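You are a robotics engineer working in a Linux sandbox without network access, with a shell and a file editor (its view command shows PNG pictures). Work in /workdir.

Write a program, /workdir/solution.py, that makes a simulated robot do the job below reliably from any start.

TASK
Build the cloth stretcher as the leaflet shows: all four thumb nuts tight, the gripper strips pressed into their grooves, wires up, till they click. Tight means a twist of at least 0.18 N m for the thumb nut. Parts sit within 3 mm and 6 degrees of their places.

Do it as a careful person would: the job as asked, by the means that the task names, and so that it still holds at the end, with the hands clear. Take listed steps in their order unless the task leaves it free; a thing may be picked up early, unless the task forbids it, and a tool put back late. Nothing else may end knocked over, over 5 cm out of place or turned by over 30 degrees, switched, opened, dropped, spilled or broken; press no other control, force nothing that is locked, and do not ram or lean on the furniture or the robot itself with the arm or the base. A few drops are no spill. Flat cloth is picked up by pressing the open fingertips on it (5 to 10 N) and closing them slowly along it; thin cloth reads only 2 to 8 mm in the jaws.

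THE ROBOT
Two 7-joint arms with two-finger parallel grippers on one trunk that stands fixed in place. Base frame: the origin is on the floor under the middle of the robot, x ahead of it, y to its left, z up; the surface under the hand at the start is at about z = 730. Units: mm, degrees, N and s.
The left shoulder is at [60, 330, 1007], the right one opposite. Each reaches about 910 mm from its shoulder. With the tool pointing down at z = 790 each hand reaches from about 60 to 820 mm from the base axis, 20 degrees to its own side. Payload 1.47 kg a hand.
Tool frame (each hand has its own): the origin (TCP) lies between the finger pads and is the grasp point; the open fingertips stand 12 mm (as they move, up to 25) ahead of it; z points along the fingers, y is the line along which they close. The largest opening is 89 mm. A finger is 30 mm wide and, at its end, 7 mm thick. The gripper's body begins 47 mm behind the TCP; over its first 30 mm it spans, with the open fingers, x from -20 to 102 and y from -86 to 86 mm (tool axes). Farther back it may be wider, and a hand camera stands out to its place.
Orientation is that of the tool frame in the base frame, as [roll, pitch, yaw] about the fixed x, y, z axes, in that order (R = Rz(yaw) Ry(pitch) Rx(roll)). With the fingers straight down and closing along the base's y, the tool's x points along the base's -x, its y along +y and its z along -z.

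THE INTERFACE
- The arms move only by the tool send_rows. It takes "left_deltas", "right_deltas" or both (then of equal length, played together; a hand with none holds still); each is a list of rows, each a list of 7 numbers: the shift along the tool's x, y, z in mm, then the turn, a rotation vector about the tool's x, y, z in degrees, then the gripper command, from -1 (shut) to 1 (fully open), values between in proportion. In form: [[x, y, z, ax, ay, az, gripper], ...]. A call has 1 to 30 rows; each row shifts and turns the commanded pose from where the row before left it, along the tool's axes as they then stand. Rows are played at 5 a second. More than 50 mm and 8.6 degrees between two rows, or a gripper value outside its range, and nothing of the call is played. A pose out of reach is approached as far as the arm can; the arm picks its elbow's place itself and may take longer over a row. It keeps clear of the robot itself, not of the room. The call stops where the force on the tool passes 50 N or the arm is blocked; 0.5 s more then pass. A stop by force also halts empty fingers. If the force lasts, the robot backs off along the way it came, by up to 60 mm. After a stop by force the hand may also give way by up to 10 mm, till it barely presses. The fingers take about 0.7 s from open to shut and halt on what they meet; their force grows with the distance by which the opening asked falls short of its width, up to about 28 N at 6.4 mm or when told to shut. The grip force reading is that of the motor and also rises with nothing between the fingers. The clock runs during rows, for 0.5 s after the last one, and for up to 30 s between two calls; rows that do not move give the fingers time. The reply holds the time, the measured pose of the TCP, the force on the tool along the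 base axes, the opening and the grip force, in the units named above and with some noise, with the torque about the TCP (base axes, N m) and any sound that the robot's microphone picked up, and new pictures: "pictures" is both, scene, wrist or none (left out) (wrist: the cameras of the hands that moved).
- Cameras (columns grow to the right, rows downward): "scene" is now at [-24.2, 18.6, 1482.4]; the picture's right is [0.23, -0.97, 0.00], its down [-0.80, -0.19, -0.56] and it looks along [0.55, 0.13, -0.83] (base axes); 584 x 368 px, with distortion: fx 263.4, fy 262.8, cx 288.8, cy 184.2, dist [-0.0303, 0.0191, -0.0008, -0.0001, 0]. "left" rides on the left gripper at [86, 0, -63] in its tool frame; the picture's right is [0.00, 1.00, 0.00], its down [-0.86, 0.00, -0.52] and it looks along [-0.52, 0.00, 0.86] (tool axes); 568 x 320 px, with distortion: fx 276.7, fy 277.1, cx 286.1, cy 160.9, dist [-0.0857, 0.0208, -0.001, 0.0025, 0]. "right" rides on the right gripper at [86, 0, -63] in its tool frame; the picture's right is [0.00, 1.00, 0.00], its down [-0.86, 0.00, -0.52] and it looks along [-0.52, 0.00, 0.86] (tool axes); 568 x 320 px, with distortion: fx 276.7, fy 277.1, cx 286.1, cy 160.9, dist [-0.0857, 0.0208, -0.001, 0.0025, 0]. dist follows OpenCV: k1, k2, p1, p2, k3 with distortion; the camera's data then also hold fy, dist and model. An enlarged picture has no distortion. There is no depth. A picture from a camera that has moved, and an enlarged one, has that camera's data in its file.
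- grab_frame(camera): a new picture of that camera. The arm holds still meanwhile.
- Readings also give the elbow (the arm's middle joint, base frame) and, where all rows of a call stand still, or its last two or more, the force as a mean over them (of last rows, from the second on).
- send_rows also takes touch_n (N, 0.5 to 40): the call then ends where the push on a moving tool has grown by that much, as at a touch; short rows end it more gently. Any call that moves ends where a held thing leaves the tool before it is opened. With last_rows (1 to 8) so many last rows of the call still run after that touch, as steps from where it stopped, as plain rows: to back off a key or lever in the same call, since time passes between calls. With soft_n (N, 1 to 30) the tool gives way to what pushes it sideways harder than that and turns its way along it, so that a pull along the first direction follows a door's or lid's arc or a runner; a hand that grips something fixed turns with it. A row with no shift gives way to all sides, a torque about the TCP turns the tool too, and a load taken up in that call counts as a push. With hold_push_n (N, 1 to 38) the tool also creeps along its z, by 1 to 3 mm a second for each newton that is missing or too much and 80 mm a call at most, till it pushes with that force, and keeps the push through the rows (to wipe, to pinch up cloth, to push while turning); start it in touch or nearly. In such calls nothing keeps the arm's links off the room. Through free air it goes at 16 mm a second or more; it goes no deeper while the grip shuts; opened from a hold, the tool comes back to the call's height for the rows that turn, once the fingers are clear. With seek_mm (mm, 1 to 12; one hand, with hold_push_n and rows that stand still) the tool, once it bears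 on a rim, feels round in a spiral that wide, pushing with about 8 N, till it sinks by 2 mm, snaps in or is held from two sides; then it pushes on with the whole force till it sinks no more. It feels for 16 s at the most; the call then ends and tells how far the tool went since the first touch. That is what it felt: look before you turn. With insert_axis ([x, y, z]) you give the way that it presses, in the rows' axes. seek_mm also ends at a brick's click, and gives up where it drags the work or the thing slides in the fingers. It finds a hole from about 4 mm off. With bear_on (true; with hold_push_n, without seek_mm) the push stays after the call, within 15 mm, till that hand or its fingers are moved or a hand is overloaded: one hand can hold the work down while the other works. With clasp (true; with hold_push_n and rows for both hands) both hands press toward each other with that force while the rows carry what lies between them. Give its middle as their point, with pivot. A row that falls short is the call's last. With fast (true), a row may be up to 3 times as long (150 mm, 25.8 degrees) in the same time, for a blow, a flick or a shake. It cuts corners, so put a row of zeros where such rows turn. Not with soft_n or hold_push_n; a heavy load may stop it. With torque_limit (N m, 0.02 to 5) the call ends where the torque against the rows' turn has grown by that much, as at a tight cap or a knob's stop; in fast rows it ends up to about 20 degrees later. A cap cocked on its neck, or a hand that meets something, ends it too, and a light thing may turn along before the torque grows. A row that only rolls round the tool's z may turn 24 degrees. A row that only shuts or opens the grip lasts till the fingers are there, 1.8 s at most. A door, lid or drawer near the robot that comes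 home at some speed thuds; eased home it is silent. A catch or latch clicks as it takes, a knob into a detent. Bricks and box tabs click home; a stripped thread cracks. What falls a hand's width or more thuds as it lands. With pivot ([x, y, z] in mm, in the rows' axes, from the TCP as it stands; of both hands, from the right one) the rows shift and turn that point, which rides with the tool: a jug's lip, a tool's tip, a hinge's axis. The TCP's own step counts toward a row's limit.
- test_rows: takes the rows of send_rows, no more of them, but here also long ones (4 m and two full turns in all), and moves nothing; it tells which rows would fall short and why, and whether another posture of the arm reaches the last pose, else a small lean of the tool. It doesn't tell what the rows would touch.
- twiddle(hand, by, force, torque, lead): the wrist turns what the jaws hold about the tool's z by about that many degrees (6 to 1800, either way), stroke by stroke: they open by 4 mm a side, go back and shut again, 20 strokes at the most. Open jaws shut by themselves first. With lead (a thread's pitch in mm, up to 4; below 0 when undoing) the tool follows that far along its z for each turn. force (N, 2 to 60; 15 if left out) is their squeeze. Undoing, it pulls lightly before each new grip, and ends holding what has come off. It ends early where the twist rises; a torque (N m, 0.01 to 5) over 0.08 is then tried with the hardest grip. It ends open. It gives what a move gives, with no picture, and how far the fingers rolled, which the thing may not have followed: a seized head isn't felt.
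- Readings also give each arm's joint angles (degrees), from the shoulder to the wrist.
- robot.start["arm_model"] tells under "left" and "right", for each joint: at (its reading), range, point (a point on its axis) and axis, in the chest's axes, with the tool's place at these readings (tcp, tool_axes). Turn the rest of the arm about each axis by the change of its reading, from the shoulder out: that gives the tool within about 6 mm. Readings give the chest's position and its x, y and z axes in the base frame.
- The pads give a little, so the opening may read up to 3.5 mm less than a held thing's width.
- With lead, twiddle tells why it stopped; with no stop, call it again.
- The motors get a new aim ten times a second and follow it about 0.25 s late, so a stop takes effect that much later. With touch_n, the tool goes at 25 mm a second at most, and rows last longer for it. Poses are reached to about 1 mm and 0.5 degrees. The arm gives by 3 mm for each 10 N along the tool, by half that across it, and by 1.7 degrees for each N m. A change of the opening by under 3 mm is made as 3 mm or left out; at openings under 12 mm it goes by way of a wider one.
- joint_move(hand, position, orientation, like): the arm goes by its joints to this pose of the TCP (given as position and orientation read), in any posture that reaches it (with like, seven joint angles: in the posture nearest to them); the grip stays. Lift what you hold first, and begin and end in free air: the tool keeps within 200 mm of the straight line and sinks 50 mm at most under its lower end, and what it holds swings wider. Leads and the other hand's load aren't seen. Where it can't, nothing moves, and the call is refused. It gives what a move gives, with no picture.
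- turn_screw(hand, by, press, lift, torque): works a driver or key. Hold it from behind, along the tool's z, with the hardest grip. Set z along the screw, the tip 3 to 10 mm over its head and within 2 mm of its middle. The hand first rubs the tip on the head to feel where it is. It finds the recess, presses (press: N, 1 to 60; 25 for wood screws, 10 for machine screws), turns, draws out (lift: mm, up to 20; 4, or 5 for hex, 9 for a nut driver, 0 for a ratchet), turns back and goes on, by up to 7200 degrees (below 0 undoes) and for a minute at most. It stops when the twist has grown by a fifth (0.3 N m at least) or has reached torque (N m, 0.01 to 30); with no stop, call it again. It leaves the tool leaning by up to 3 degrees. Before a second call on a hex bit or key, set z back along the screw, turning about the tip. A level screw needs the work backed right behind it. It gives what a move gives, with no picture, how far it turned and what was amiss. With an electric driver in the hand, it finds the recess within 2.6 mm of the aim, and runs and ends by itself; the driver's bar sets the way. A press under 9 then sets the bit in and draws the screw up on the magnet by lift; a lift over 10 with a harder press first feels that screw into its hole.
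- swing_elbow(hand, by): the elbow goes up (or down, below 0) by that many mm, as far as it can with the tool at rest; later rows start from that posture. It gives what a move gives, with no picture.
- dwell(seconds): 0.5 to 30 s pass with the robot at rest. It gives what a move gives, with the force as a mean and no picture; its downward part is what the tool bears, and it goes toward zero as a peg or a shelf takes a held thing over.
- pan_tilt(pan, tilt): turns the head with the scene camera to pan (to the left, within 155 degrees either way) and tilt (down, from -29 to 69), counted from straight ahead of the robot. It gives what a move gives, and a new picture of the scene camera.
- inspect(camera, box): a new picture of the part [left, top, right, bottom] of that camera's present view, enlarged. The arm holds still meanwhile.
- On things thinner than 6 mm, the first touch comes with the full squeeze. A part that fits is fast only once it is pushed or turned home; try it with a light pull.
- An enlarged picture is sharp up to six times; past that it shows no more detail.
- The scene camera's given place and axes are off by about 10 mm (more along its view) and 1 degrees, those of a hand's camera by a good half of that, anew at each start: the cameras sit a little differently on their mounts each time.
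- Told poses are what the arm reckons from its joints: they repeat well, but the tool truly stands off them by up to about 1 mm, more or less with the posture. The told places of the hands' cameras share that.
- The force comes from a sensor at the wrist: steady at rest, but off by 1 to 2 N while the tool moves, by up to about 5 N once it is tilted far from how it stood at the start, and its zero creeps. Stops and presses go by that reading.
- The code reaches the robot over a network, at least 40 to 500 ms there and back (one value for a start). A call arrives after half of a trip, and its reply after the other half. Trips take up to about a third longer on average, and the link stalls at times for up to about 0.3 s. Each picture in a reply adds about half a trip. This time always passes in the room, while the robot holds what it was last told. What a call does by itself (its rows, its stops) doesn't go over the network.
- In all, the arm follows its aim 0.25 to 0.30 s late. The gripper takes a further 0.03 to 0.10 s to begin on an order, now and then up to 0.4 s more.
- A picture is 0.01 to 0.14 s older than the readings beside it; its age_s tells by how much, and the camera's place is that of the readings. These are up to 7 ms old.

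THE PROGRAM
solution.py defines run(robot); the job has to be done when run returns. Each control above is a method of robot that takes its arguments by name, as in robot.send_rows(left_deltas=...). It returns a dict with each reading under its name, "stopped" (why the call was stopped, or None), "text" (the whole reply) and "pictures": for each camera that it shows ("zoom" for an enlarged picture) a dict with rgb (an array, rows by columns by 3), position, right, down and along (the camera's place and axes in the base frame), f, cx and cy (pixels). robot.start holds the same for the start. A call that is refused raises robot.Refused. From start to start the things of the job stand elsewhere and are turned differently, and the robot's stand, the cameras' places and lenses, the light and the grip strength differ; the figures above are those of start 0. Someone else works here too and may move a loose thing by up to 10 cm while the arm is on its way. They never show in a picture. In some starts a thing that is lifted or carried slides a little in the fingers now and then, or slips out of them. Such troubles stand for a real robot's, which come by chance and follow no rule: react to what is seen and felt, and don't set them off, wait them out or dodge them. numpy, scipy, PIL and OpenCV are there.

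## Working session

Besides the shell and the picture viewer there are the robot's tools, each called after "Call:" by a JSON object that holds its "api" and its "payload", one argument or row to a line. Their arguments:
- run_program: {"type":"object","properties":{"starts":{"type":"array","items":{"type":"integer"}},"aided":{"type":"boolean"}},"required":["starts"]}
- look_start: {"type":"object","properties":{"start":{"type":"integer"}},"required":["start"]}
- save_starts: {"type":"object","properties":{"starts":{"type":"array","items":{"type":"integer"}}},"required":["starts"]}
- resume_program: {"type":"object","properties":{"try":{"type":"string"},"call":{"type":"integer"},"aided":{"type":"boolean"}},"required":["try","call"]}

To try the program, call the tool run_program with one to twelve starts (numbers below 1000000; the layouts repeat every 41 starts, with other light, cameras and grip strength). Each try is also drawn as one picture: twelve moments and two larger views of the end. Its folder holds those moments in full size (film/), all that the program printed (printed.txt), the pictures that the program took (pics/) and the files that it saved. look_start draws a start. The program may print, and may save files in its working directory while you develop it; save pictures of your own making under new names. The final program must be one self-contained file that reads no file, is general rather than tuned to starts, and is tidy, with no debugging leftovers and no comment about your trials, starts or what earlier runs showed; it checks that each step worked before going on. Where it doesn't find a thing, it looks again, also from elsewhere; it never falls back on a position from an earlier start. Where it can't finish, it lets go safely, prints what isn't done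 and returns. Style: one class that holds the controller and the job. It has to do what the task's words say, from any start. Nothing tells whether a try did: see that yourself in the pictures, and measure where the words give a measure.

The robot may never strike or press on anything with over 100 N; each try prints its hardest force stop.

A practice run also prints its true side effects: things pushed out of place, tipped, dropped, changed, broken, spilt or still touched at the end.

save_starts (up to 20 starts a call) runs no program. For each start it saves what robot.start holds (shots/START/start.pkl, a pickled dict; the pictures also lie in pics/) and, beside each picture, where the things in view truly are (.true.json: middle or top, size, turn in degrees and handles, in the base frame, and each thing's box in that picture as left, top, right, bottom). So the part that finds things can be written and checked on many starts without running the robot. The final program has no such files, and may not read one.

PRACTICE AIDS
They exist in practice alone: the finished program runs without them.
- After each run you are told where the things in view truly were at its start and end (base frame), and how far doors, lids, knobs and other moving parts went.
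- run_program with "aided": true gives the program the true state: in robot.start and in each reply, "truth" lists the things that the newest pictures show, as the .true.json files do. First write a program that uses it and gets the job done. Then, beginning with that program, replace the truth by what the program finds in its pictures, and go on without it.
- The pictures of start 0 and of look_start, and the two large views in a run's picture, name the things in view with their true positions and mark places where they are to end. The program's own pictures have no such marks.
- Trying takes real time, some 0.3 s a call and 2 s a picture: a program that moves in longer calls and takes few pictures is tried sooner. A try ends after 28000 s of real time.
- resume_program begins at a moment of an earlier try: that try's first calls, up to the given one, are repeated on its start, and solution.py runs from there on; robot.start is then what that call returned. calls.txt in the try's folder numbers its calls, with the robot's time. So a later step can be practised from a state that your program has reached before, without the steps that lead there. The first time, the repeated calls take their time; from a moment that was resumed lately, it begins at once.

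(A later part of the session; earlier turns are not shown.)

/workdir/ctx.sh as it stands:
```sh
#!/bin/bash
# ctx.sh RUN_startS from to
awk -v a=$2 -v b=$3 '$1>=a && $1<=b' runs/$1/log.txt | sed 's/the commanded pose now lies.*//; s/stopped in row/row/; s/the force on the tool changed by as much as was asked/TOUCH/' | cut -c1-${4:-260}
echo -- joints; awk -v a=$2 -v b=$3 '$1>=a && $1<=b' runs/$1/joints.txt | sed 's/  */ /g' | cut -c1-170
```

View /tmp/a.png

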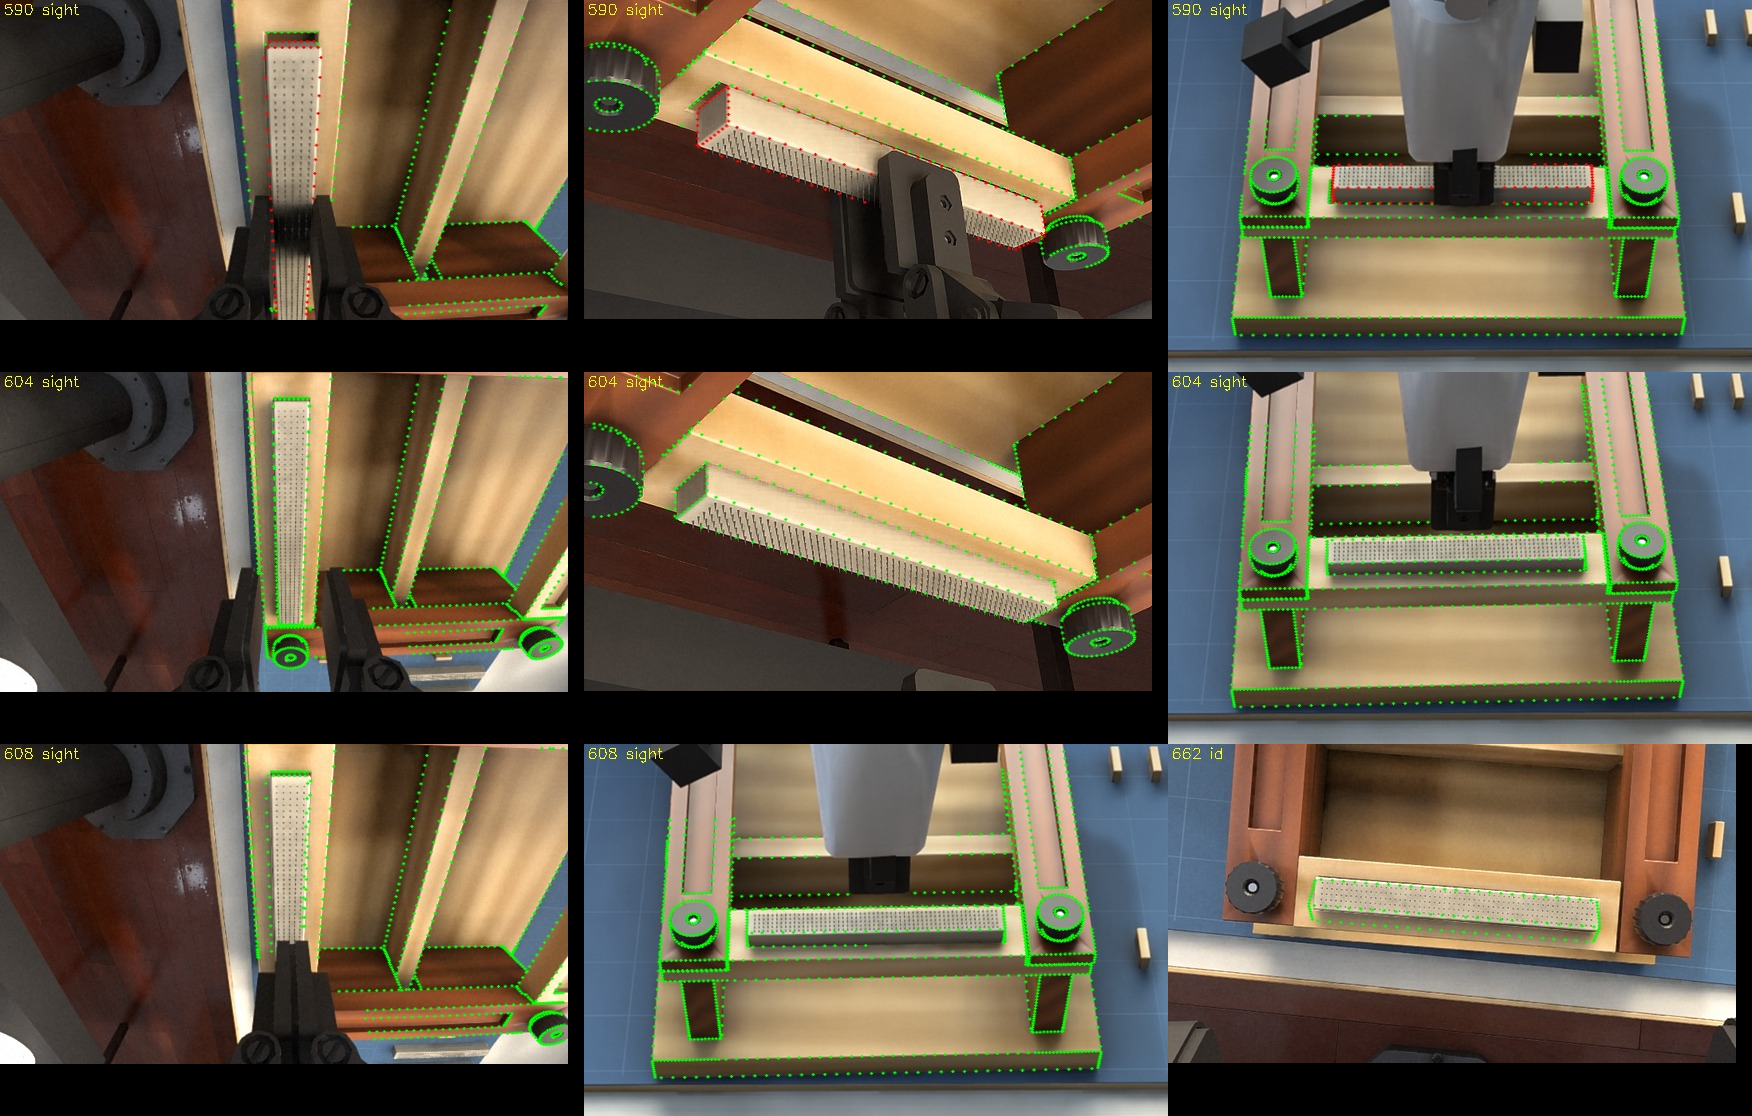

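```bash
cd /workdir && grep -n "TROUBLE\|PRESS\|pressed\|confirm" runs/044_start259/log.txt | cut -c1-160 | sed -n 1,90p
```

```text
54:210 t457 confirm {share=0.95 count=707} [[-0.37 -0.33 0. ] [-0.37 -0.53 -0.13]]
75:255 t519 confirm {share=0.98 count=642} [[ 0.12 -0.03 -0.37] [ 0.12 0.28 -0.43]]
101:307 t612 confirm {share=0.95 count=378} [[ 0.92 -0.51 -0.08] [ 0.92 -0.17 0.02]]
120:351 t682 confirm {share=0.93 count=979} [[-0.27 -0.68 0.03] [-0.27 -0.28 0.03]]
127:363 t708 TROUBLE the fingers did not close well on the cross rail
143:410 t771 confirm {share=0.94 count=872} [[-0.15 -0.1 -0.18] [-0.15 0.69 -0.24]]
160:449 t826 confirm {share=0.97 count=626} [[ 0.53 1.28 -0.09] [ 0.53 1.15 0.15]]
177:489 t885 confirm {share=0.95 count=686} [[ 0.54 -0.38 -0.55] [ 0.54 -0.11 -0.37]]
185:500 t909 TROUBLE the fingers met something beside the nut
199:536 t966 confirm {share=0.80 count=181} [[0.55 0.14 5.5 ] [0.55 0.18 5.25]]
202:539 t969 confirm {share=0.81 count=115} [[ 0.69 -0.53 5.85] [ 0.69 -0.5 5.54]]
205:546 t1042 confirm {share=0.83 count=118} [[ 0.34 -0.15 2.92] [ 0.34 -0.15 2.87]]
208:553 t1120 confirm {share=0.85 count=132} [[ 0.12 -0.02 0.13] [ 0.12 -0.02 0.13]]
233:598 t1198 confirm {share=0.89 count=192} [[ 0.17 -0.06 6.6 ] [ 0.17 -0.11 6.58]]
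236:601 t1201 confirm {share=0.90 count=157} [[0.43 0.14 6.45] [0.43 0.09 6.44]]
239:608 t1275 confirm {share=0.88 count=162} [[0.46 0.27 3.03] [0.46 0.27 3.04]]
242:615 t1354 confirm {share=0.85 count=163} [[-0.29 0.47 0.13] [-0.29 0.47 0.2 ]]
268:663 t1437 confirm {share=0.87 count=187} [[0.33 0.47 6.22] [0.33 0.56 6.2 ]]
271:666 t1440 confirm {share=0.89 count=167} [[0.46 0.33 6.06] [0.46 0.42 6.07]]
274:673 t1515 confirm {share=0.88 count=168} [[0.26 0.25 2.65] [0.26 0.25 2.67]]
277:680 t1593 confirm {share=0.86 count=169} [[ 0.15 0.48 -0.1 ] [ 0.15 0.48 -0.06]]
285:689 t1613 TROUBLE the fingers met something beside the nut
296:719 t1666 TROUBLE the fingers met something beside the nut
313:870 t2040 TROUBLE no loose nut is in sight
327:917 t2146 TROUBLE the fingers met something beside the nut
345:960 t2210 confirm {share=0.87 count=191} [[0.44 0.14 6.34] [0.44 0.17 6.51]]
348:963 t2214 confirm {share=0.88 count=156} [[ 0.52 -0.07 6.2 ] [ 0.52 -0.04 6.31]]
351:970 t2287 confirm {share=0.89 count=167} [[ 0.39 -0.11 3.12] [ 0.39 -0.11 3.05]]
354:977 t2367 confirm {share=0.84 count=172} [[ 0.43 -0.26 0.27] [ 0.43 -0.26 0.2 ]]
358:981 t2373 TROUBLE no strip lies where one was seen
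385:1104 t2773 TROUBLE the fingers met something beside the strip
401:1147 t2851 confirm {share=0.80 count=250} [[-0.05 -0.4 1.94] [-0.05 -0.46 2.1 ]]
402:1147 t2851 PRESS
404:1151 t2860 confirm {share=0.74 count=172} [[0.88 0.75 4.92] [0.85 2.29 7.38]]
405:1151 t2860 TROUBLE the strip does not sit in its place
415:1179 t2913 TROUBLE the strip holds fast in its place
429:1207 t2955 confirm {share=0.99 count=216} [[-0.06 0. 1.28] [-0.06 -0.31 1.2 ]]
430:1207 t2955 PRESS
433:1214 t2967 confirm {share=0.99 count=106} [[-0.4 -0.12 1.92] [-0.4 -0.15 1.16]]
436:1223 t2984 pressed snap [-4.3 2.6 21.3 0.01 0.22 0.01] [ 0.04 0.51 -0.17]
448:1237 t3011 TROUBLE the strip slipped out of the fingers
493:1333 t3159 confirm {share=0.84 count=225} [[-0.46 0.11 0.7 ] [-0.46 0.22 0.97]]
494:1333 t3159 PRESS
496:1337 t3167 confirm {share=0.96 count=130} [[-0.37 0.38 0.75] [-0.38 0.1 1.13]]
499:1348 t3187 pressed snap [-3.3 1. 23. 0.05 0.03 0. ] [-0.08 -0.32 0.22]
509:1360 t3232 TROUBLE the fingers met something beside the strip
520:1387 t3290 TROUBLE the fingers did not close well on the strip
546:1573 t3844 TROUBLE no loose strip is in sight
577:1772 t4449 TROUBLE no loose strip is in sight
608:1853 t4673 TROUBLE no strip lies where one was seen
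629:1916 t4871 TROUBLE the fingers did not close well on the strip
662:1995 t5073 TROUBLE the fingers did not close well on the strip
686:2050 t5193 TROUBLE the fingers did not close well on the strip
717:2120 t5383 TROUBLE the fingers did not close well on the strip
741:2299 t5889 TROUBLE no loose strip is in sight
```

```bash
cd /workdir && grep -h "confirm" runs/04[34]_start*/log.txt | wc -l; for f in runs/04[0-4]_start*/log.txt runs/03*_start*/log.txt; do grep -B3 "TROUBLE the .* does not sit" $f | grep "confirm\|TROUBLE" | sed "s|^|${f:5:12} |" | cut -c1-150; done
```

```text
745
040_start90/ 571 t1245 confirm {share=0.86 count=90} [[ 0.29 0.37 -3.09] [ 0.29 0.39 -3. ]]
040_start90/ 571 t1245 TROUBLE the nut does not sit in its place
041_start125 700 t1594 confirm {share=0.71 count=196} [[ 0.09 -1.21 3.66] [ 0.06 1.74 3.25]]
041_start125 700 t1594 TROUBLE the strip does not sit in its place
041_start127 799 t1621 confirm {share=0.99 count=226} [[-2.36 -0.72 5.17] [-2.41 -0.22 1.27]]
041_start127 799 t1621 TROUBLE the strip does not sit in its place
041_start130 805 t1714 confirm {share=0.86 count=233} [[-0.46 1.94 2.77] [-0.46 2.65 3.52]]
041_start130 805 t1714 TROUBLE the strip does not sit in its place
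043_start250 571 t1562 confirm {share=0.59 count=121} [[0.17 2.23 4.24] [0.17 1.61 4.09]]
043_start250 571 t1562 TROUBLE the strip does not sit in its place
044_start251 608 t1395 confirm {share=0.91 count=138} [[0.81 1.61 5.14] [0.81 1.56 6.15]]
044_start251 608 t1395 TROUBLE the strip does not sit in its place
044_start251 623 t1410 confirm {share=0.80 count=126} [[ 0.61 -0.17 1.46] [ 0.58 0.54 3.92]]
044_start251 623 t1410 TROUBLE the strip does not sit in its place
044_start259 1151 t2860 confirm {share=0.74 count=172} [[0.88 0.75 4.92] [0.85 2.29 7.38]]
044_start259 1151 t2860 TROUBLE the strip does not sit in its place
044_start260 912 t1952 confirm {share=0.80 count=237} [[ 0.49 -0.72 1.85] [ 0.4 3.01 5.13]]
044_start260 912 t1952 TROUBLE the strip does not sit in its place
034_start51/ 1088 t2502 confirm {share=0.65 count=172} [[-0.54 -1.69 3.87] [-0.59 -4.65 1.75]]
034_start51/ 1088 t2502 TROUBLE the strip does not sit in its place
034_start51/ 1153 t2590 confirm {share=0.65 count=170} [[-0.52 -1.94 3.78] [-0.56 -4.62 1.97]]
034_start51/ 1153 t2590 TROUBLE the strip does not sit in its place
035_start24/ 658 t1532 confirm {share=0.74 count=207} [[0.51 1.79 3.85] [0.51 2.02 3.53]]
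035_start24/ 658 t1532 TROUBLE the strip does not sit in its place
035_start24/ 788 t1721 confirm {share=0.72 count=93} [[-5.86 -9. -2.17] [-6.13 -3.17 -8.5 ]]
035_start24/ 788 t1721 TROUBLE the strip does not sit in its place
038_start24/ 796 t1782 confirm {share=0.70 count=208} [[ 1.09 2.59 -0.99] [ 1.08 3.73 0.67]]
038_start24/ 796 t1782 TROUBLE the strip does not sit in its place
038_start90/ 918 t4130 confirm {share=0.66 count=138} [[ 0.48 -2.62 -0.67] [ 0.48 -2.48 -0.8 ]]
038_start90/ 918 t4130 TROUBLE the nut does not sit in its place
```

```bash
cd /workdir && ./ctx.sh 044_start259 1224 1400 230 | grep -v "^ *[0-9]* \(left\|right\) \[" | grep -v "sight\|insert\|TOUCH" | head -70
```

```text
1224 t2986 room cpu 0.09
1224 t2986 ADD strip cpu 668.73 real 2866.21
1229 t2997 identify {kind=strip pose=[ 740.85 -199.16  737.8    -0.      0.      0.12] tint=1.00} {share=0.83 count=203} tilt 0.00
1229 t2997 ASIDE strip
1229 t2997 way_down cpu 0.32
1229 t2997 take strip right {tool=[-20.     0.    31.89 180.    -0.     0.  ] cost=0.20} 30.00 0.22 [0. 0. 0.]
1231 t3001 seize {share=1.00 count=60} 1.00
1236 t3008 feel {share=0.83 count=47} moved [-0.03 -0.01 1.22 -0.01 -0.03 -0.06]
1236 t3008 taken w 15.50
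1236 t3008 put_down right [598.08 -60.5  737.56   0.    -0.    90.09]
1237 t3011  > send_rows {'fast': True} row 8 (right hand): the held thing left the tool; the commanded pose is now the measured one
1237 t3011 TROUBLE the strip slipped out of the fingers
1249 t3017 stock 2.52 st[ 696 -135]0.95 st[471 -85]0.75e 3
1249 t3017 room cpu 0.09
1249 t3017 ADD strip cpu 673.82 real 2886.67
1253 t3032 identify {kind=strip pose=[ 694.58 -133.72  737.93    0.     -0.     18.11] tint=0.98} {share=0.87 count=179} tilt 0.00
1253 t3032 take strip left {tool=[-50.12   0.    36.25 176.07  -0.    37.42] cost=2.43} 30.00 3.40 [0. 0. 0.]
1255 t3035 seize {share=1.00 count=58} 0.99
1260 t3042 feel {share=0.79 count=50} moved [-1.68 0.36 1.19 0.06 -0.76 0.14]
1260 t3042 taken w 15.20
1262 t3052 watch [ 730.42 29.71 994.9 13.52 -21.25 -102.17]
1333 t3159 confirm {share=0.84 count=225} [[-0.46 0.11 0.7 ] [-0.46 0.22 0.97]]
1333 t3159 PRESS
1337 t3167 confirm {share=0.96 count=130} [[-0.37 0.38 0.75] [-0.38 0.1 1.13]]
1348 t3187  > send_rows {} heard: snap
1348 t3187 pressed snap [-3.3 1. 23. 0.05 0.03 0. ] [-0.08 -0.32 0.22]
1349 t3189 room cpu 0.08
1349 t3189 ADD strip cpu 692.28 real 3111.29
1354 t3200 identify {kind=strip pose=[478.04 -84.54 745.73 -69.25 -69.32  69.33] tint=0.95} {share=0.72 count=204} tilt 90.00
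1354 t3200 ASIDE strip
1354 t3200 ROLL
1354 t3200 take strip left {tool=[  -0.    -19.84    6.5     0.   -127.28 -127.28] cost=0.00} 27.00 0.37 [0. 0. 0.]
1357 t3226 seize {share=0.46 count=73} 0.86
1360 t3232 closed to 15.50
1360 t3232 TROUBLE the fingers met something beside the strip
1372 t3239 stock 2.28 st[472 -85]0.73e 3
1372 t3239 room cpu 0.08
1372 t3239 ADD strip cpu 715.24 real 3157.59
1376 t3252 identify {kind=strip pose=[478.   -84.66 745.86 -69.23 -69.36  69.36] tint=0.95} {share=0.71 count=203} tilt 90.00
1376 t3252 ASIDE strip
1376 t3252 ROLL
1376 t3252 take strip left {tool=[ -5.17 -22.63   6.5   12.71 120.95 120.95] cost=0.66} 27.00 0.91 [0. 0. 0.]
1377 t3272 UNWIND right (-82.80 -32.00 22.20 135.20 12.10 75.20 -11.80)
1382 t3281 seize {share=0.39 count=88} 0.88
1387 t3290 closed to 0.00
1387 t3290 TROUBLE the fingers did not close well on the strip
1399 t3298 SWEEP (strip)
-- joints
```

```bash
cd /workdir && ./ctx.sh 044_start259 1770 2300 200 | grep -v "^ *[0-9]* \(left\|right\) \[" | grep -v "sight\|insert\|TOUCH\|cpu" | head -90
```

```text
1772 t4449 swept [ 513.68 -460.62] 13.88
1772 t4449 stock 315.97 3
1788 t4479 identify {kind=strip pose=[475.04 -89.69 738.2  -62.51 -62.57  73.41] tint=1.00} {share=0.74 count=207} tilt 80.90
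1788 t4479 UNWIND right (-19.50 38.20 58.20 92.90 -25.70 75.60 42.00)
1795 t4504 identify {kind=strip pose=[474.44 -88.75 738.79 -58.85 -59.67  74.85] tint=0.99} {share=0.67 count=206} tilt 76.58
1795 t4504 UNWIND right (-18.30 41.50 57.70 89.20 -28.70 77.30 43.20)
1802 t4531 identify {kind=strip pose=[475.06 -89.75 738.26 -62.48 -62.51  73.46] tint=1.00} {share=0.79 count=208} tilt 80.83
1802 t4531 UNWIND right (-19.00 37.20 56.80 93.30 -24.30 74.90 40.90)
1809 t4558 identify {kind=strip pose=[474.83 -89.25 739.62 -60.84 -62.39  73.25] tint=0.99} {share=0.69 count=208} tilt 79.79
1809 t4558 stock 65.21 st[468 -89]0.56e 3
1809 t4558 UNWIND right (-18.90 41.60 58.40 89.60 -29.20 77.00 43.40)
1816 t4586 identify {kind=strip pose=[474.74 -89.95 739.61 -61.63 -61.68  73.89] tint=1.00} {share=0.76 count=208} tilt 79.72
1816 t4586 ASIDE strip
1816 t4586 ROLL
1816 t4586 take strip left {tool=[   0.    -25.84    6.5     0.   -127.28 -127.28] cost=0.80} 20.00 2.23 [0. 0. 0.]
1817 t4609 UNWIND right (-93.90 -34.40 30.70 134.70 17.30 76.70 -17.20)
1822 t4618 seize {share=0.66 count=72} 0.91
1828 t4630 feel {share=0.46 count=70} moved [-0.02 0.04 -0.01 0. 0. 0.04]
1828 t4630 taken w 14.80
1830 t4632 feel {share=0.61 count=70} moved [ 0.02 -0. 0. -0. -0. 0. ]
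1832 t4636 seize {share=0.85 count=80} 1.00
1839 t4649 feel {share=0.52 count=89} moved [ 0.11 0.01 0.07 0.01 -0.03 0.06]
1839 t4649 put_down right [473.08 -60.69 737.56   0.    -0.    90.09]
1841 t4652 feel {share=0.49 count=89} moved [ 0.03 -0.05 0.01 -0.01 -0. 0. ]
1845 t4659 aside True
1846 t4663 UNWIND right (-18.40 -33.80 -29.00 134.90 -16.10 75.90 15.60)
1853 t4673 identify {kind=strip pose=[464.26 -61.17 745.43  69.52  68.91  68.91] tint=0.90} {share=0.51 count=201} tilt 90.00
1853 t4673 TROUBLE no strip lies where one was seen
1855 t4689 UNWIND left (-123.40 -45.30 141.00 68.60 37.90 83.50 6.90)
1872 t4709 identify {kind=strip pose=[ 469.79  -61.77  750.07 -127.44  127.12   -0.  ] tint=0.98} {share=0.66 count=202} tilt 180.00
1872 t4709 UNWIND right (-17.10 40.10 58.70 91.20 -26.40 75.50 42.10)
1879 t4733 identify {kind=strip pose=[478.27 -62.63 745.28  69.34 -69.19 -69.19] tint=0.99} {share=0.52 count=208} tilt 90.00
1879 t4733 UNWIND right (-14.10 42.10 55.80 86.20 -27.10 77.30 41.70)
1883 t4758 UNWIND right (-17.00 -27.70 62.10 151.10 9.70 18.70 34.20)
1887 t4766 UNWIND right (-15.70 -28.50 61.60 151.50 11.20 18.60 33.50)
1894 t4778 identify {kind=strip pose=[ 469.81  -61.7   750.24 -127.8   126.76   -0.  ] tint=0.99} {share=0.67 count=202} tilt 180.00
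1898 t4798 identify {kind=strip pose=[469.63 -63.43 750.5  127.12 127.44  -0.  ] tint=0.98} {share=0.66 count=159} tilt 180.00
1902 t4816 identify {kind=strip pose=[ 470.34  -62.12  750.39  127.37 -127.19    0.  ] tint=0.97} {share=0.64 count=204} tilt 180.00
1902 t4816 stock 78.65 st[470 -62]0.68e 3
1902 t4816 UNWIND right (-16.60 44.60 60.40 86.20 -30.70 78.60 43.80)
1909 t4842 identify {kind=strip pose=[ 470.55  -58.7   750.55  127.41 -127.14    0.  ] tint=0.98} {share=0.65 count=202} tilt 180.00
1909 t4842 ASIDE strip
1909 t4842 ROLL
1909 t4842 take strip right {tool=[-20.    -0.   -18.89  -0.     0.    -0.  ] cost=0.20} 30.00 0.34 [0. 0. 0.]
1911 t4862 seize {share=0.56 count=59} 0.98
1916 t4871 closed to 0.00
1916 t4871 TROUBLE the fingers did not close well on the strip
1929 t4888 UNWIND left (4.80 18.10 58.70 120.60 -61.20 38.20 81.90)
1933 t4899 UNWIND left (5.10 18.50 58.30 120.30 -61.10 38.70 81.60)
1940 t4910 identify {kind=strip pose=[476.09 -58.29 736.06 -66.18 -66.2   71.4 ] tint=0.88} {share=0.95 count=183} tilt 85.78
1944 t4928 identify {kind=strip pose=[464.59 -58.4  745.38  69.47  68.98  68.99] tint=0.85} {share=0.66 count=202} tilt 90.00
1944 t4928 stock 32.84 st[471 -58]0.68e 3
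1948 t4948 identify {kind=strip pose=[463.4  -58.77 745.46  69.23  69.37  69.37] tint=0.89} {share=0.61 count=200} tilt 90.00
1948 t4948 ASIDE strip
1948 t4948 ROLL
1948 t4948 take strip right {tool=[  -5.17   22.63    6.5   -12.71  120.95 -120.95] cost=0.66} 27.00 1.05 [0. 0. 0.]
1949 t4971 UNWIND left (-93.10 -34.70 30.10 134.90 17.30 76.50 -16.70)
1954 t4978 seize {share=0.60 count=89} 1.00
1959 t4985 feel {share=0.69 count=87} moved [ 0.04 0.11 0.04 0.02 -0. 0.01]
1959 t4985 taken w 14.80
1959 t4985 UNWIND right (-15.40 22.70 44.90 129.90 -10.60 28.40 125.30)
1965 t4998 feel {share=0.75 count=87} moved [ 2.29 -0.01 0.68 -0.05 -1.3 -0.21]
1967 t5003 seize {share=0.85 count=64} 1.00
1974 t5015 feel {share=0.73 count=41} moved [ 0. 0.13 -0.05 0.03 0. 0.01]
1974 t5015 put_down left [473.08 -60.69 737.56   0.     0.   -89.91]
1976 t5020 feel {share=0.81 count=47} moved [-0. 0.13 0.04 0.03 -0.01 -0.01]
1980 t5027 aside True
1981 t5033 UNWIND left (-0.90 -41.70 -41.00 134.50 -26.20 80.50 25.90)
1988 t5043 identify {kind=strip pose=[465.23 -63.52 748.18 -67.72  68.   -69.74] tint=0.95} {share=0.67 count=201} tilt 88.16
1988 t5043 ASIDE strip
1988 t5043 ROLL
1988 t5043 take strip right {tool=[ 25.17 -22.63   6.5  -89.64  -9.42   9.42] cost=0.86} 27.00 1.02 [0. 0. 0.]
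1990 t5064 seize {share=0.48 count=88} 0.91
1995 t5073 closed to 0.00
1995 t5073 TROUBLE the fingers did not close well on the strip
2012 t5093 identify {kind=strip pose=[467.01 -66.85 743.34 -55.27 -55.47  77.19] tint=0.98} {share=0.80 count=230} tilt 71.35
2016 t5112 identify {kind=strip pose=[456.06 -65.77 730.75  -4.45  -4.73  89.99] tint=0.99} {share=0.92 count=208} tilt 5.85
2016 t5112 stock 20.06 st[455 -66]0.68e 3
2020 t5118 identify {kind=strip pose=[454.67 -65.98 729.89   1.31   1.31  90.08] tint=0.99} {share=0.97 count=202} tilt 1.67
2020 t5118 ASIDE strip
2020 t5118 take strip right {tool=[-20.     0.    34.29 180.     0.    -0.  ] cost=3.00} 30.00 3.58 [0. 0. 0.]
2021 t5124 UNWIND left (-87.60 -32.90 25.90 135.10 14.40 75.80 -14.00)
2026 t5132 seize {share=0.90 count=60} 1.00
2032 t5142 feel {share=0.61 count=52} moved [ 0.42 0.07 0.7 0.02 0.64 -0.04]
2032 t5142 taken w 15.50
2032 t5142 put_down right [473.08 -60.69 737.56   0.    -0.    90.09]
2034 t5144 feel {share=0.96 count=46} moved [-0. -0.01 0.02 -0.01 -0. -0.08]
2038 t5151 aside True
2043 t5162 identify {kind=strip pose=[465.34 -57.53 745.67  69.23  69.37  69.37] tint=0.90} {share=0.74 count=203} tilt 90.00
2043 t5162 ASIDE strip
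```

```bash
cd /workdir && ls runs/044_start259/ | head; head -30 runs/044_start259/log.txt | cut -c1-220; ls runs/044_start259/ov | awk -F'[_.]' '$1<=30 || ($1>=1840 && $1<=1856) || ($1>=2016 && $1<=2045)' | tr '\n' ' '
```

```text
calls.txt
film
film.png
joints.txt
log.txt
ov
pics
printed.txt
res.txt
solution.py
0 t0 UNWIND left (61.50 -22.90 -33.80 121.10 -12.80 78.60 -147.70)
3 t6 UNWIND right (-11.10 8.40 -26.30 100.60 3.90 71.90 141.70)
19 t32 UNWIND left (-6.80 -38.30 -37.10 134.20 -22.40 79.00 22.10)
32 t54 UNWIND right (-0.40 -41.70 -41.20 134.10 -26.30 80.70 25.90)
48 t78 identify {kind=nut pose=[ 594.27 -378.45  729.59   -0.     -0.      0.12] tint=1.00} {share=0.87 count=151} tilt 0.00
48 t78 SWEEP (nut)
49 t83 UNWIND right (-8.50 -37.70 -36.10 134.50 -21.70 78.10 21.00)
65 t113 swept [662.88 139.57] 8.10 ({kind=nut pose=[823.24 -21.51 737.5    1.79   0.77  35.99] tint=0.86} 1.00)
69 t129 identify {kind=nut pose=[822.27 -22.13 738.36  -0.13   1.55  -0.09] tint=0.69} {share=0.91 count=174} tilt 1.55
77 t155 UNWIND left (-160.70 56.70 130.20 132.20 -39.80 91.60 40.00)
85 t174 swept [792.82 109.8 ] 17.10
98 t215 swept [512.82 109.38] 15.69
109 t246 swept [792.32 439.8 ] 14.06
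121 t281 swept [512.32 439.37] 13.40
134 t321 swept [ 793.26 -180.2 ] 6.50 ({kind=nut pose=[ 608.85 -238.    737.06    6.87    2.21  155.83] tint=0.93} 1.00)
139 t339 identify {kind=nut pose=[ 608.72 -236.85  737.62   -0.      0.      0.51] tint=0.76} {share=0.93 count=151} tilt 0.00
139 t339 stock 117.19 ch[652 -93]0.91 ch[653 -39]0.82 si[549 469]0.98 si[624 469]0.97 cr[775 469]0.98 cr[699 469]0.97 br[656 312]0.99 st[ 566 -199]0.99 st[482 92]0.97 st[ 741 -199]0.97 st[ 743 -149]0.97 nu[ 699 -312]1.00
143 t348 identify {kind=brace pose=[652.72 311.6  737.4    0.    -0.     0.14] tint=0.99} {share=1.00 count=440} tilt 0.00
143 t348 ASIDE brace
143 t348 way_down cpu 0.93
143 t348 take brace left {tool=[ -0.     0.    39.89 180.     0.    -0.  ] cost=0.00} 30.00 0.63 [0. 0. 0.]
145 t353 seize {share=1.00 count=66} 0.98
150 t361 feel {share=0.90 count=29} moved [-0. 0.13 -0.03 0.08 0.01 0.08]
150 t361 taken w 15.90
150 t361 put_down left [652.69 322.6  737.58   0.    -0.     0.14]
152 t362 feel {share=1.00 count=29} moved [-0. 0.04 -0.01 0.03 0. -0.02]
154 t364 feel {share=1.00 count=29} moved [-0. 0.03 -0.02 0.02 0. -0.04]
156 t368  > send_rows {'touch_n': 3} stopped in row 6 (left hand): the force on the tool changed by as much as was asked; the commanded pose now lies on the row's line, as far along as the tool got
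158 t371 aside True
163 t381 identify {kind=strip pose=[484.6   91.76 737.39  -0.     0.   114.16] tint=0.99} {share=0.90 count=199} tilt 0.00
1841_feel_0.jpg 1853_id_0.jpg 1853_id_1.jpg 2016_id_0.jpg 2016_id_1.jpg 2016_stock_0.jpg 2016_stock_1.jpg 2016_stock_2.jpg 2016_stock_3.jpg 2016_stock_4.jpg 2016_stock_5.jpg 2016_stock_6.jpg 2016_stock_7.jpg 2020_id_0.jpg 2020_id_1.jpg 2032_feel_0.jpg 2034_feel_0.jpg 2043_id_0.jpg 2043_id_1.jpg 
```

```bash
cd /workdir && cat src/30_find.py | sed -n 1,260p
```

```text
    # ------------------------------------------------------------ finding things

    def colours(self, view):
        """How much each pixel looks like each colour of the kit, from 0 to 1."""
        if 'colours' not in view.cache:
            smooth = cv2.GaussianBlur(view.picture['rgb'].astype(np.float32), (0, 0), .9)
            log, glare = np.log(smooth + 3), ramp(smooth[..., 0], 205, 250)
            if view.camera not in self.white:
                neutral = log[(np.ptp(log, axis=2) < .3) & (log[..., 1] >= np.percentile(log[..., 1], 60))]
                self.white[view.camera] = np.median(neutral - neutral[:, 1:2], axis=0)
            red, light, blue = cv2.split(log - self.white[view.camera] * (1 - glare[..., None]))
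            red, warm = red - light, red - blue
            mat = warm < -.4
            light = light - (np.median(light[mat]) + .72 if mat.mean() > .05 else np.percentile(light, 80))
            reddish = ramp(red - .52 * warm, -.012, .012)
            view.cache['colours'] = {
                'pale': ramp(warm + .16 * glare, .2, .28) * ramp(red - .33 * warm + .05 * glare, -.085, -.045) * (1 - reddish),
                'brown': ramp(red, .07, .15) * reddish * ramp(light, .45, .15),
                'black': ramp(light, -.1, -.7) * ramp(warm, -.3, -.2) * ramp(warm, .3, .2),
                'grey': ramp(warm, -.2, -.05) * ramp(warm, .4, .3) * (.2 + ramp(warm, -.05, .25) + 1.3 * ramp(light, .1, -.9)),
                'blue': ramp(warm, -.2, -.35), 'wood': ramp(warm, .1, .4), 'vivid': ramp(red, .6, .8)}
        return view.cache['colours']

    def overhead(self, views, colour, cells, height, masked=()):
        """A map of one colour at a height above the table, each cell from the view that has it most centrally."""
        points = np.dstack([cells, np.full(cells.shape[:2], self.table + height)])
        result, nearest = np.zeros(cells.shape[:2], np.float32), np.full(cells.shape[:2], 1.)
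        for view in views:
            camera = self.camera_of(view)
            pixels = project(view.picture, apply(inverse(camera), points))
            off_centre = abs(2 * pixels / view.picture['rgb'].shape[1::-1] - 1).max(2)
            hands = [(view.tools[hand], gripper_boxes(view.widths[hand]) + [[-5], [5]]) for hand in HANDS]
            free = 1 - silhouette(view.picture, camera, placed(*hands, *masked))
            result = np.where(off_centre < nearest, sample(self.colours(view)[colour] * free, pixels), result)
            nearest = np.minimum(nearest, off_centre)
        return result

    def sightings(self, views, kind, middle, span, count, masked=()):
        """Likely poses of a kind of part within span (x, y) of middle, by colour and size, the best first."""
        shape = SHAPES[kind]
        pitch = 4 if kind == 'base' else 2
        x, y = (np.arange(c - s, c + s, pitch) for c, s in zip(middle, span))
        cells = np.dstack(np.meshgrid(x, y))
        low, high = (self.overhead(views, shape.colour, cells, 5 + share * shape.size[2], masked) for share in (.25, .9))
        image, scales = (np.minimum(low, high) * 2 + low + high) / 4, (.95, 1, 1.05, 1.1) if kind == 'base' else (1,)
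        matches = [bar_matches(image, *scale * shape.size[:2] - (4, 3), pitch) for scale in scales]
        match, headings = max(matches, key=lambda maps: maps[0].max())
        found = []
        while len(found) < count and match.max() > .2:
            cell = np.unravel_index(match.argmax(), match.shape)
            pose = shift(*cells[cell], self.table + 6) @ turn(z=headings[cell])
            found.append(Spot(pose, match[cell]))
            offset = abs((cells - cells[cell]) @ pose[:2, :2])
            match[(offset < (.6 * shape.size[0], 9 if kind == 'cheek' else .6 * shape.size[1] + 4)).all(2)] = 0
        return found

    def clues(self, view, kind):
        """Maps of a view: a kind's colour, its patches that no known part explains, and unexplained edges (their angle doubled)."""
        shape, picture, camera = SHAPES[kind], view.picture, self.camera_of(view)
        covers = [(view.tools[hand], gripper_boxes(view.widths[hand]) + [[-4], [4]]) for hand in HANDS]
        covers += [(part.pose, part.shape.bulk + [[-2], [2]]) for part in self.loose()]
        alike = [(self.pose_of(part), part.shape.bulk + [[-1], [1]]) for part in self.built()
                 if part.shape.colour in LOOK_ALIKES[shape.colour]]
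        free, unexplained = (1 - silhouette(picture, camera, placed(*solids)) for solids in (covers, covers + alike))
        colour, scale = self.colours(view)[shape.colour].clip(0, 1) * free, picture['f'] / max(norm((camera - self.base.pose)[:3, 3]), 200)
        small, large = (cv2.morphologyEx(colour * unexplained, cv2.MORPH_OPEN, np.ones((int(size * scale) | 1,) * 2))
                        for size in (7, 1.6 * shape.size[1:].max()))
        log = np.log(cv2.GaussianBlur(picture['rgb'].astype(np.float32), (0, 0), .8) + 35)
        dx, dy = (1000 * cv2.Sobel(log, -1, *order) for order in ((1, 0), (0, 1)))
        grain = max(np.median(np.hypot(dx, dy).max(2)), 35)
        edges = cv2.Canny(np.int16(dx), np.int16(dy), 2 * grain, 3.5 * grain, L2gradient=True) // 255 * free
        for part in [self.mat, *self.built()]:
            points, tangents, _ = self.visible(view, part, self.built())
            dashes = project(picture, apply(inverse(camera), points[:, None] + tangents[:, None] * [[-5], [5]]))
            cv2.polylines(edges, list(np.int32(dashes.round())), False, 0, 3)
        doubled = unit(np.dstack([(dy * dy - dx * dx).sum(2), -2 * (dx * dy).sum(2)])) * edges[..., None]
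        return Record(view=view, camera=camera, scale=scale, maps=np.dstack([colour, small - large, doubled]).astype(np.float32))

    @staticmethod
    def support(clues, shape, states, blur):
        """How well the clues, blurred by some mm, show a part in each state (middle, roll, pitch, yaw), and show it end where it should."""
        lines = ((0, 0),) if blur > 6 or shape.colour == 'black' else ((0, 0), (1, 1), (1, -1), (-1, 1), (-1, -1))
        marks = np.float32([[(x, y, z) for x in (-1.35, -.92, -.6, -.3, 0, .3, .6, .92, 1.35)] for y, z in lines] * shape.size / 2)
        points = np.einsum('nij,lkj->nlki', np.float32(Rotation.from_euler('xyz', states[:, 3:], degrees=True).as_matrix()), marks)
        points, stands = points + np.float32(states[:, None, None, :3]), {}
        for clue in clues:
            pixels = project(clue.view.picture, apply(inverse(clue.camera), points))
            seen = sample(cv2.GaussianBlur(clue.maps, (0, 0), blur * clue.scale), pixels.reshape(1000, -1, 2)).reshape(*pixels.shape[:3], 4)
            colour, patch, cosine, sine = np.moveaxis(seen, -1, 0) * within(clue.view.picture, pixels)
            x, y = np.moveaxis(unit(pixels[:, :, -1:] - pixels[:, :, :1]), -1, 0)
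            edge = 2.5 * blur * clue.scale * (cosine * (x * x - y * y) + sine * 2 * x * y)
            edge = ramp(edge[:, 0], 0, 1.5) if len(lines) == 1 else 1.5 * ramp(edge[:, 1:], 0, 1).mean(1)
            vote = np.minimum(1.5 * colour[:, 0], 1) * edge * (shape.colour != 'black') + .7 * patch[:, 0]
            stands[id(clue.view.station)] = np.maximum(stands.get(id(clue.view.station), 0), vote)
        votes = sum(stands.values()) / len(stands)
        return votes[:, 1:-1].mean(1) - .25 * votes[:, [0, -1]].sum(1)

    def triangulate(self, views, kind, middle, span, count):
        """Likely poses of a kind of part at any height and slope, from views from several stands."""
        def distinct(count, room):
            left, found = match.copy(), []
            for _ in range(count):
                found.append(left.argmax())
                offset = (states - states[found[-1]])[:, :3] @ (turn(z=states[found[-1], 5]))[:3, :3]
                same = (abs(offset) < (room * shape.size[0] / 60 + 8, room, room)).all(1)
                left[same & ((abs(wrap(states[:, 5] - states[found[-1], 5], 180)) < room / 2) | (kind == 'nut'))] = -1
            return found

        if len({id(view.station) for view in views}) < 2:
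            return []
        shape, chance, clues = SHAPES[kind], np.random.default_rng(0), [self.clues(view, kind) for view in views]
        states = chance.uniform(np.r_[np.subtract(middle, span), self.table + 6, -90, -40, -90],
                                np.r_[np.add(middle, span), self.table + 135, 90, 40, 90], (150000, 6))
        match = self.support(clues, shape, states, 9) * self.on_table(states[:, :3])
        for blur, spread, seeds in ((7, 1, 150), (4, .6, 60), (2.5, .3, 30), (1.5, .15, 12)):
            states = np.repeat(states[distinct(seeds, 12)], 12000 // seeds, 0)
            ways = np.c_[np.cos(np.radians(states[:, 5])), np.sin(np.radians(states[:, 5])), np.zeros((len(states), 4))]
            states += spread * chance.normal(0, (7, 7, 7, 50, 5, 5), states.shape)
            states += spread * ways * chance.normal(0, shape.size[0] / 8, (len(states), 1))
            match = self.support(clues, shape, states, blur) * self.on_table(states[:, :3])
        axes = Rotation.from_euler('xyz', states[:, 3:] * (kind != 'nut'), degrees=True).as_matrix()
        return [Spot(frame(axes[k], states[k, :3]), match[k], True) for k in distinct(count, 20) if match[k] > .12]

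    def leaflet(self):
        return [(fixture.pose, fixture.boxes) for fixture in self.fixtures if fixture.boxes is LEAFLET]

    def on_table(self, points):
        """Which points are over the table and not in the leaflet."""
        return np.all([inside(apply(inverse(self.mat.pose), points), TABLE_TOP),
                       *[~inside(apply(inverse(pose), points), spans + [[8, 0, 0], [0, 0, 0]]) for pose, spans in self.leaflet()]], axis=0)

    def ground(self, point):
        """The height of the base, the mat or the table under a point."""
        return self.table + max((height for thing, height in ((self.mat, 8), (self.base, 26))
                                 if (abs(apply(inverse(thing.pose), point)[:2]) < thing.shape.size[:2] / 2).all()), default=0)

    def rested(self, kind, spot, roll):
        """A part at a spot, rolled about its length; on the ground unless the spot is aloft."""
        part = self.new_part(kind, spot.pose @ turn(x=roll) @ shift(*-SHAPES[kind].middle))
        if not spot.aloft:
            part.pose[2, 3] += self.ground(spot.pose[:3, 3]) - lowest(part.pose, part.shape.bulk)
        return part

    def tint(self, views, part):
        """How far the part's place in the views has the part's colour."""
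        values, others = [], self.bystanders([part])[1:]
        for view in views:
            camera, points = self.camera_of(view), apply(self.pose_of(part, view.tools), part.shape.filling)
            colour = sample(self.colours(view)[part.shape.colour], project(view.picture, apply(inverse(camera), points[None])))[0]
            solids = [(self.pose_of(other, view.tools), other.shape.solid) for other in others]
            values += list(colour[self.in_sight(view, camera, points, solids)])
        return float(np.clip(values, 0, 1).mean()) if values else 0.

    def showing(self, views, point, room):
        """The views that may show something within room of the point."""
        local = [apply(inverse(self.camera_of(view)), point) for view in views]
        return [view for view, p in zip(views, local)
                if within(view.picture, project(view.picture, p), -room * view.picture['f'] / max(p[2], 1))]

    def candidates(self, views, kind, spots, rolls, flat=False):
        """Parts fitted at each spot in each roll, with scores from 0 to 1."""
        found = []
        for spot, roll in itertools.product(spots, rolls):
            part = self.rested(kind, spot, roll)
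            near = self.showing(views, spot.pose[:3, 3], part.shape.size[0] / 2)
            sigma = (12, 4, 4, 12, 3, 3) if spot.aloft else (11 if kind == 'strip' else 6, 4, 2.5, 5, 2, 2)
            sigma = (4, 4, 3, 14, 14, 1) if kind == 'nut' else sigma
            part.likeness = self.search(near, part, spot.pose[:3, :3], (4, .6, .5, .1, .1, 1) if flat else sigma)
            part.fit = self.fit(near, [part], [(part, (1, 1, .7, .1, .1, 1) if flat else (3, 3, 2, 6, 6, 3))],
                                (1.2, 1) if flat else (2.5, 1.8, 1.2, 1))[0]
            part.tint, part.match = self.tint(near, part), spot.match
            part.score = min(part.fit.share * (1.25 if kind == 'nut' else 1), 1) * ramp(part.tint, .2, .65) * ramp(part.fit.count, 10, 30)
            found.append(part)
        return found

    def find_leaflet(self, view):
        """Finds the leaflet behind the mat by the pattern of its drawings, as something to keep clear of."""
        wood = cv2.GaussianBlur(self.colours(view)['wood'], (0, 0), 2.5)
        x, y = np.meshgrid(np.arange(120, 380, 3.), np.arange(-200, 200, 3.))
        feet = apply(self.mat.pose, np.c_[x.ravel(), y.ravel(), 0 * x.ravel()])
        options = []
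        for angle in range(-30, 31, 2):
            axes = (self.mat.pose @ turn(z=angle))[:3, :3]
            drawn, blank = (sample(wood, project(view.picture, apply(inverse(self.camera_of(view)), feet[:, None] + spots @ axes.T)))
                            for spots in (DRAWN, BLANK))
            match = drawn.mean(1) - blank.mean(1)
            options.append((match.max(), angle, frame(axes, feet[match.argmax()])))
        match, _, pose = max(options)
        return Record(pose=pose, boxes=LEAFLET) if match > .15 else None

    def lock_on(self, views, error):
        """Finds the base in views from one stand and sets an error frame of theirs so that it shows in its known place."""
        base, known, stand = self.base, self.base.pose, views[0].stand
        spots = self.sightings(views, 'base', known[:2, 3], (230, 230), 1)
        if not spots:
            raise Trouble('the base is not in sight')
        start = shift(*(spots[0].pose - known)[:2, 3]) @ known
        sight, options = start[:3, 3] - self.camera_of(views[0])[:3, 3], []
        for depth in (-.025, 0, .025):
            base.pose = shift(*depth * sight) @ start
            self.search(views, base, swing(UP, sight)[:3, :3], (3, 3, 6, .7, .7, 1))
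            result = self.fit(views, [base], [(base, (5, 5, 8, 1, 1, 1))], (3, 2, 1.3, 1))[0]
            options.append((result.evidence, depth, base.pose))
        base.pose = known
        error.pose = inverse(stand) @ known @ inverse(max(options)[2]) @ stand @ error.pose
        return max(options)[0]

    def scene_views(self):
        """The table in enlarged pictures from the head."""
        middle, station = self.base.pose[:3, 3], Record(pose=np.eye(4), kind='error')
        return [view for x, y in itertools.product((-110, 200), (-520, -200, 120, 440))
                if (view := self.zoom_on('scene', middle + [(x + a, y + b, 0) for a in (-160, 160) for b in (-165, 165)], station=station))]

    def find_parts(self, views, kinds, middle, span, remembered=()):
        """Adds the loose parts that the views show, as many of each kind as are missing. Remembered ones go before doubtful ones."""
        for kind in kinds:
            missing = len(PLACES[kind]) - sum(part.kind == kind for part in self.parts)
            solids = [(self.pose_of(part), part.shape.solid) for part in self.parts if part.carrier not in HANDS]
            spots = self.sightings(views, kind, middle, span, missing + (10 if kind in ('strip', 'cheek') else 4), solids + self.leaflet())
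            spots += [Spot(self.mat.pose @ shift(0, y)) for y in STANDS if kind == 'cheek']
            found = self.candidates(views, kind, spots, (0, 90, 25, -25) if kind == 'strip' else (0,))
            aloft = (self.identify(views, kind, spot) for spot in self.triangulate(views, kind, middle, span, missing + 4))
            found += itertools.islice((part for part in aloft if part.fit.share > .68 and part.score > .6), missing)
            found = [part for part in found if self.noted(self.mirages, kind, part.pose) < (2 if views[0].camera in HANDS else 1)
                     and part.score > .45 and self.on_table(apply(part.pose, [part.shape.middle]))]
            for part in sorted(found + [part for part in remembered if part.kind == kind], key=self.doubt):
                if missing and gap(placed((part.pose, part.shape.solid)), placed(*solids)) > -5:
                    part.examined |= any(other.kind == kind and apart(other.pose, part.pose)[0] < 8 for other in remembered)
                    self.parts.append(part)
                    solids.append((part.pose, part.shape.solid))
                    missing -= 1

    @staticmethod
    def doubt(part):
        """Above 0 for a find that needs a closer look. A nut has few edges, so its colour match counts too."""
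        return 0 if part.examined else .8 - part.score + (.65 - part.match) * (part.kind == 'nut')

    @staticmethod
    def noted(notes, kind, pose):
        """How many of the notes (kind, point) are about this kind of part at this spot."""
        return sum(other == kind and norm(pose[:2, 3] - point[:2]) < 15 for other, point in notes)

    def find_clutter(self, views):
        """Small things of a strong colour that do not belong to the kit, as something to keep clear of."""
        cells = np.dstack(np.meshgrid(np.arange(-200, 380, 3.), np.arange(-760, 620, 3.))) + self.mat.pose[:2, 3]
        masked = [(self.pose_of(part), part.shape.bulk + [[-6], [6]]) for part in self.parts if part.carrier not in HANDS]
        vivid = self.overhead(views, 'vivid', cells, 20, masked + [(f.pose, f.boxes) for f in self.fixtures])
        _, _, stats, middles = cv2.connectedComponentsWithStats((vivid > .5).astype(np.uint8))
        return [Record(pose=shift(*cells[int(row), int(column)], self.table), boxes=boxes((-22, 22, -22, 22, 0, 46)))
                for (_, _, width, height, area), (column, row) in zip(stats, middles)
                if area > 35 and 6 < min(width, height) <= max(width, height) < 24]

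    def find_seated(self, views):
        """Counts in the parts of the present step that left the fingers over their places and show in them."""
        for kind in [kind for kind in PLACES if self.open_places(kind)][:1]:
            for place in self.open_places(kind):
                part = self.new_part(kind, place @ shift(z=4 if kind == 'nut' else 0))
                part.carrier, part.place, part.sure = 'base', place, True
                if self.noted(self.releases, kind, self.pose_of(part)) and self.noted(self.misfits, kind, self.pose_of(part)) < 2:
                    near = self.showing(views, self.pose_of(part)[:3, 3], part.shape.size[0] / 2)
```

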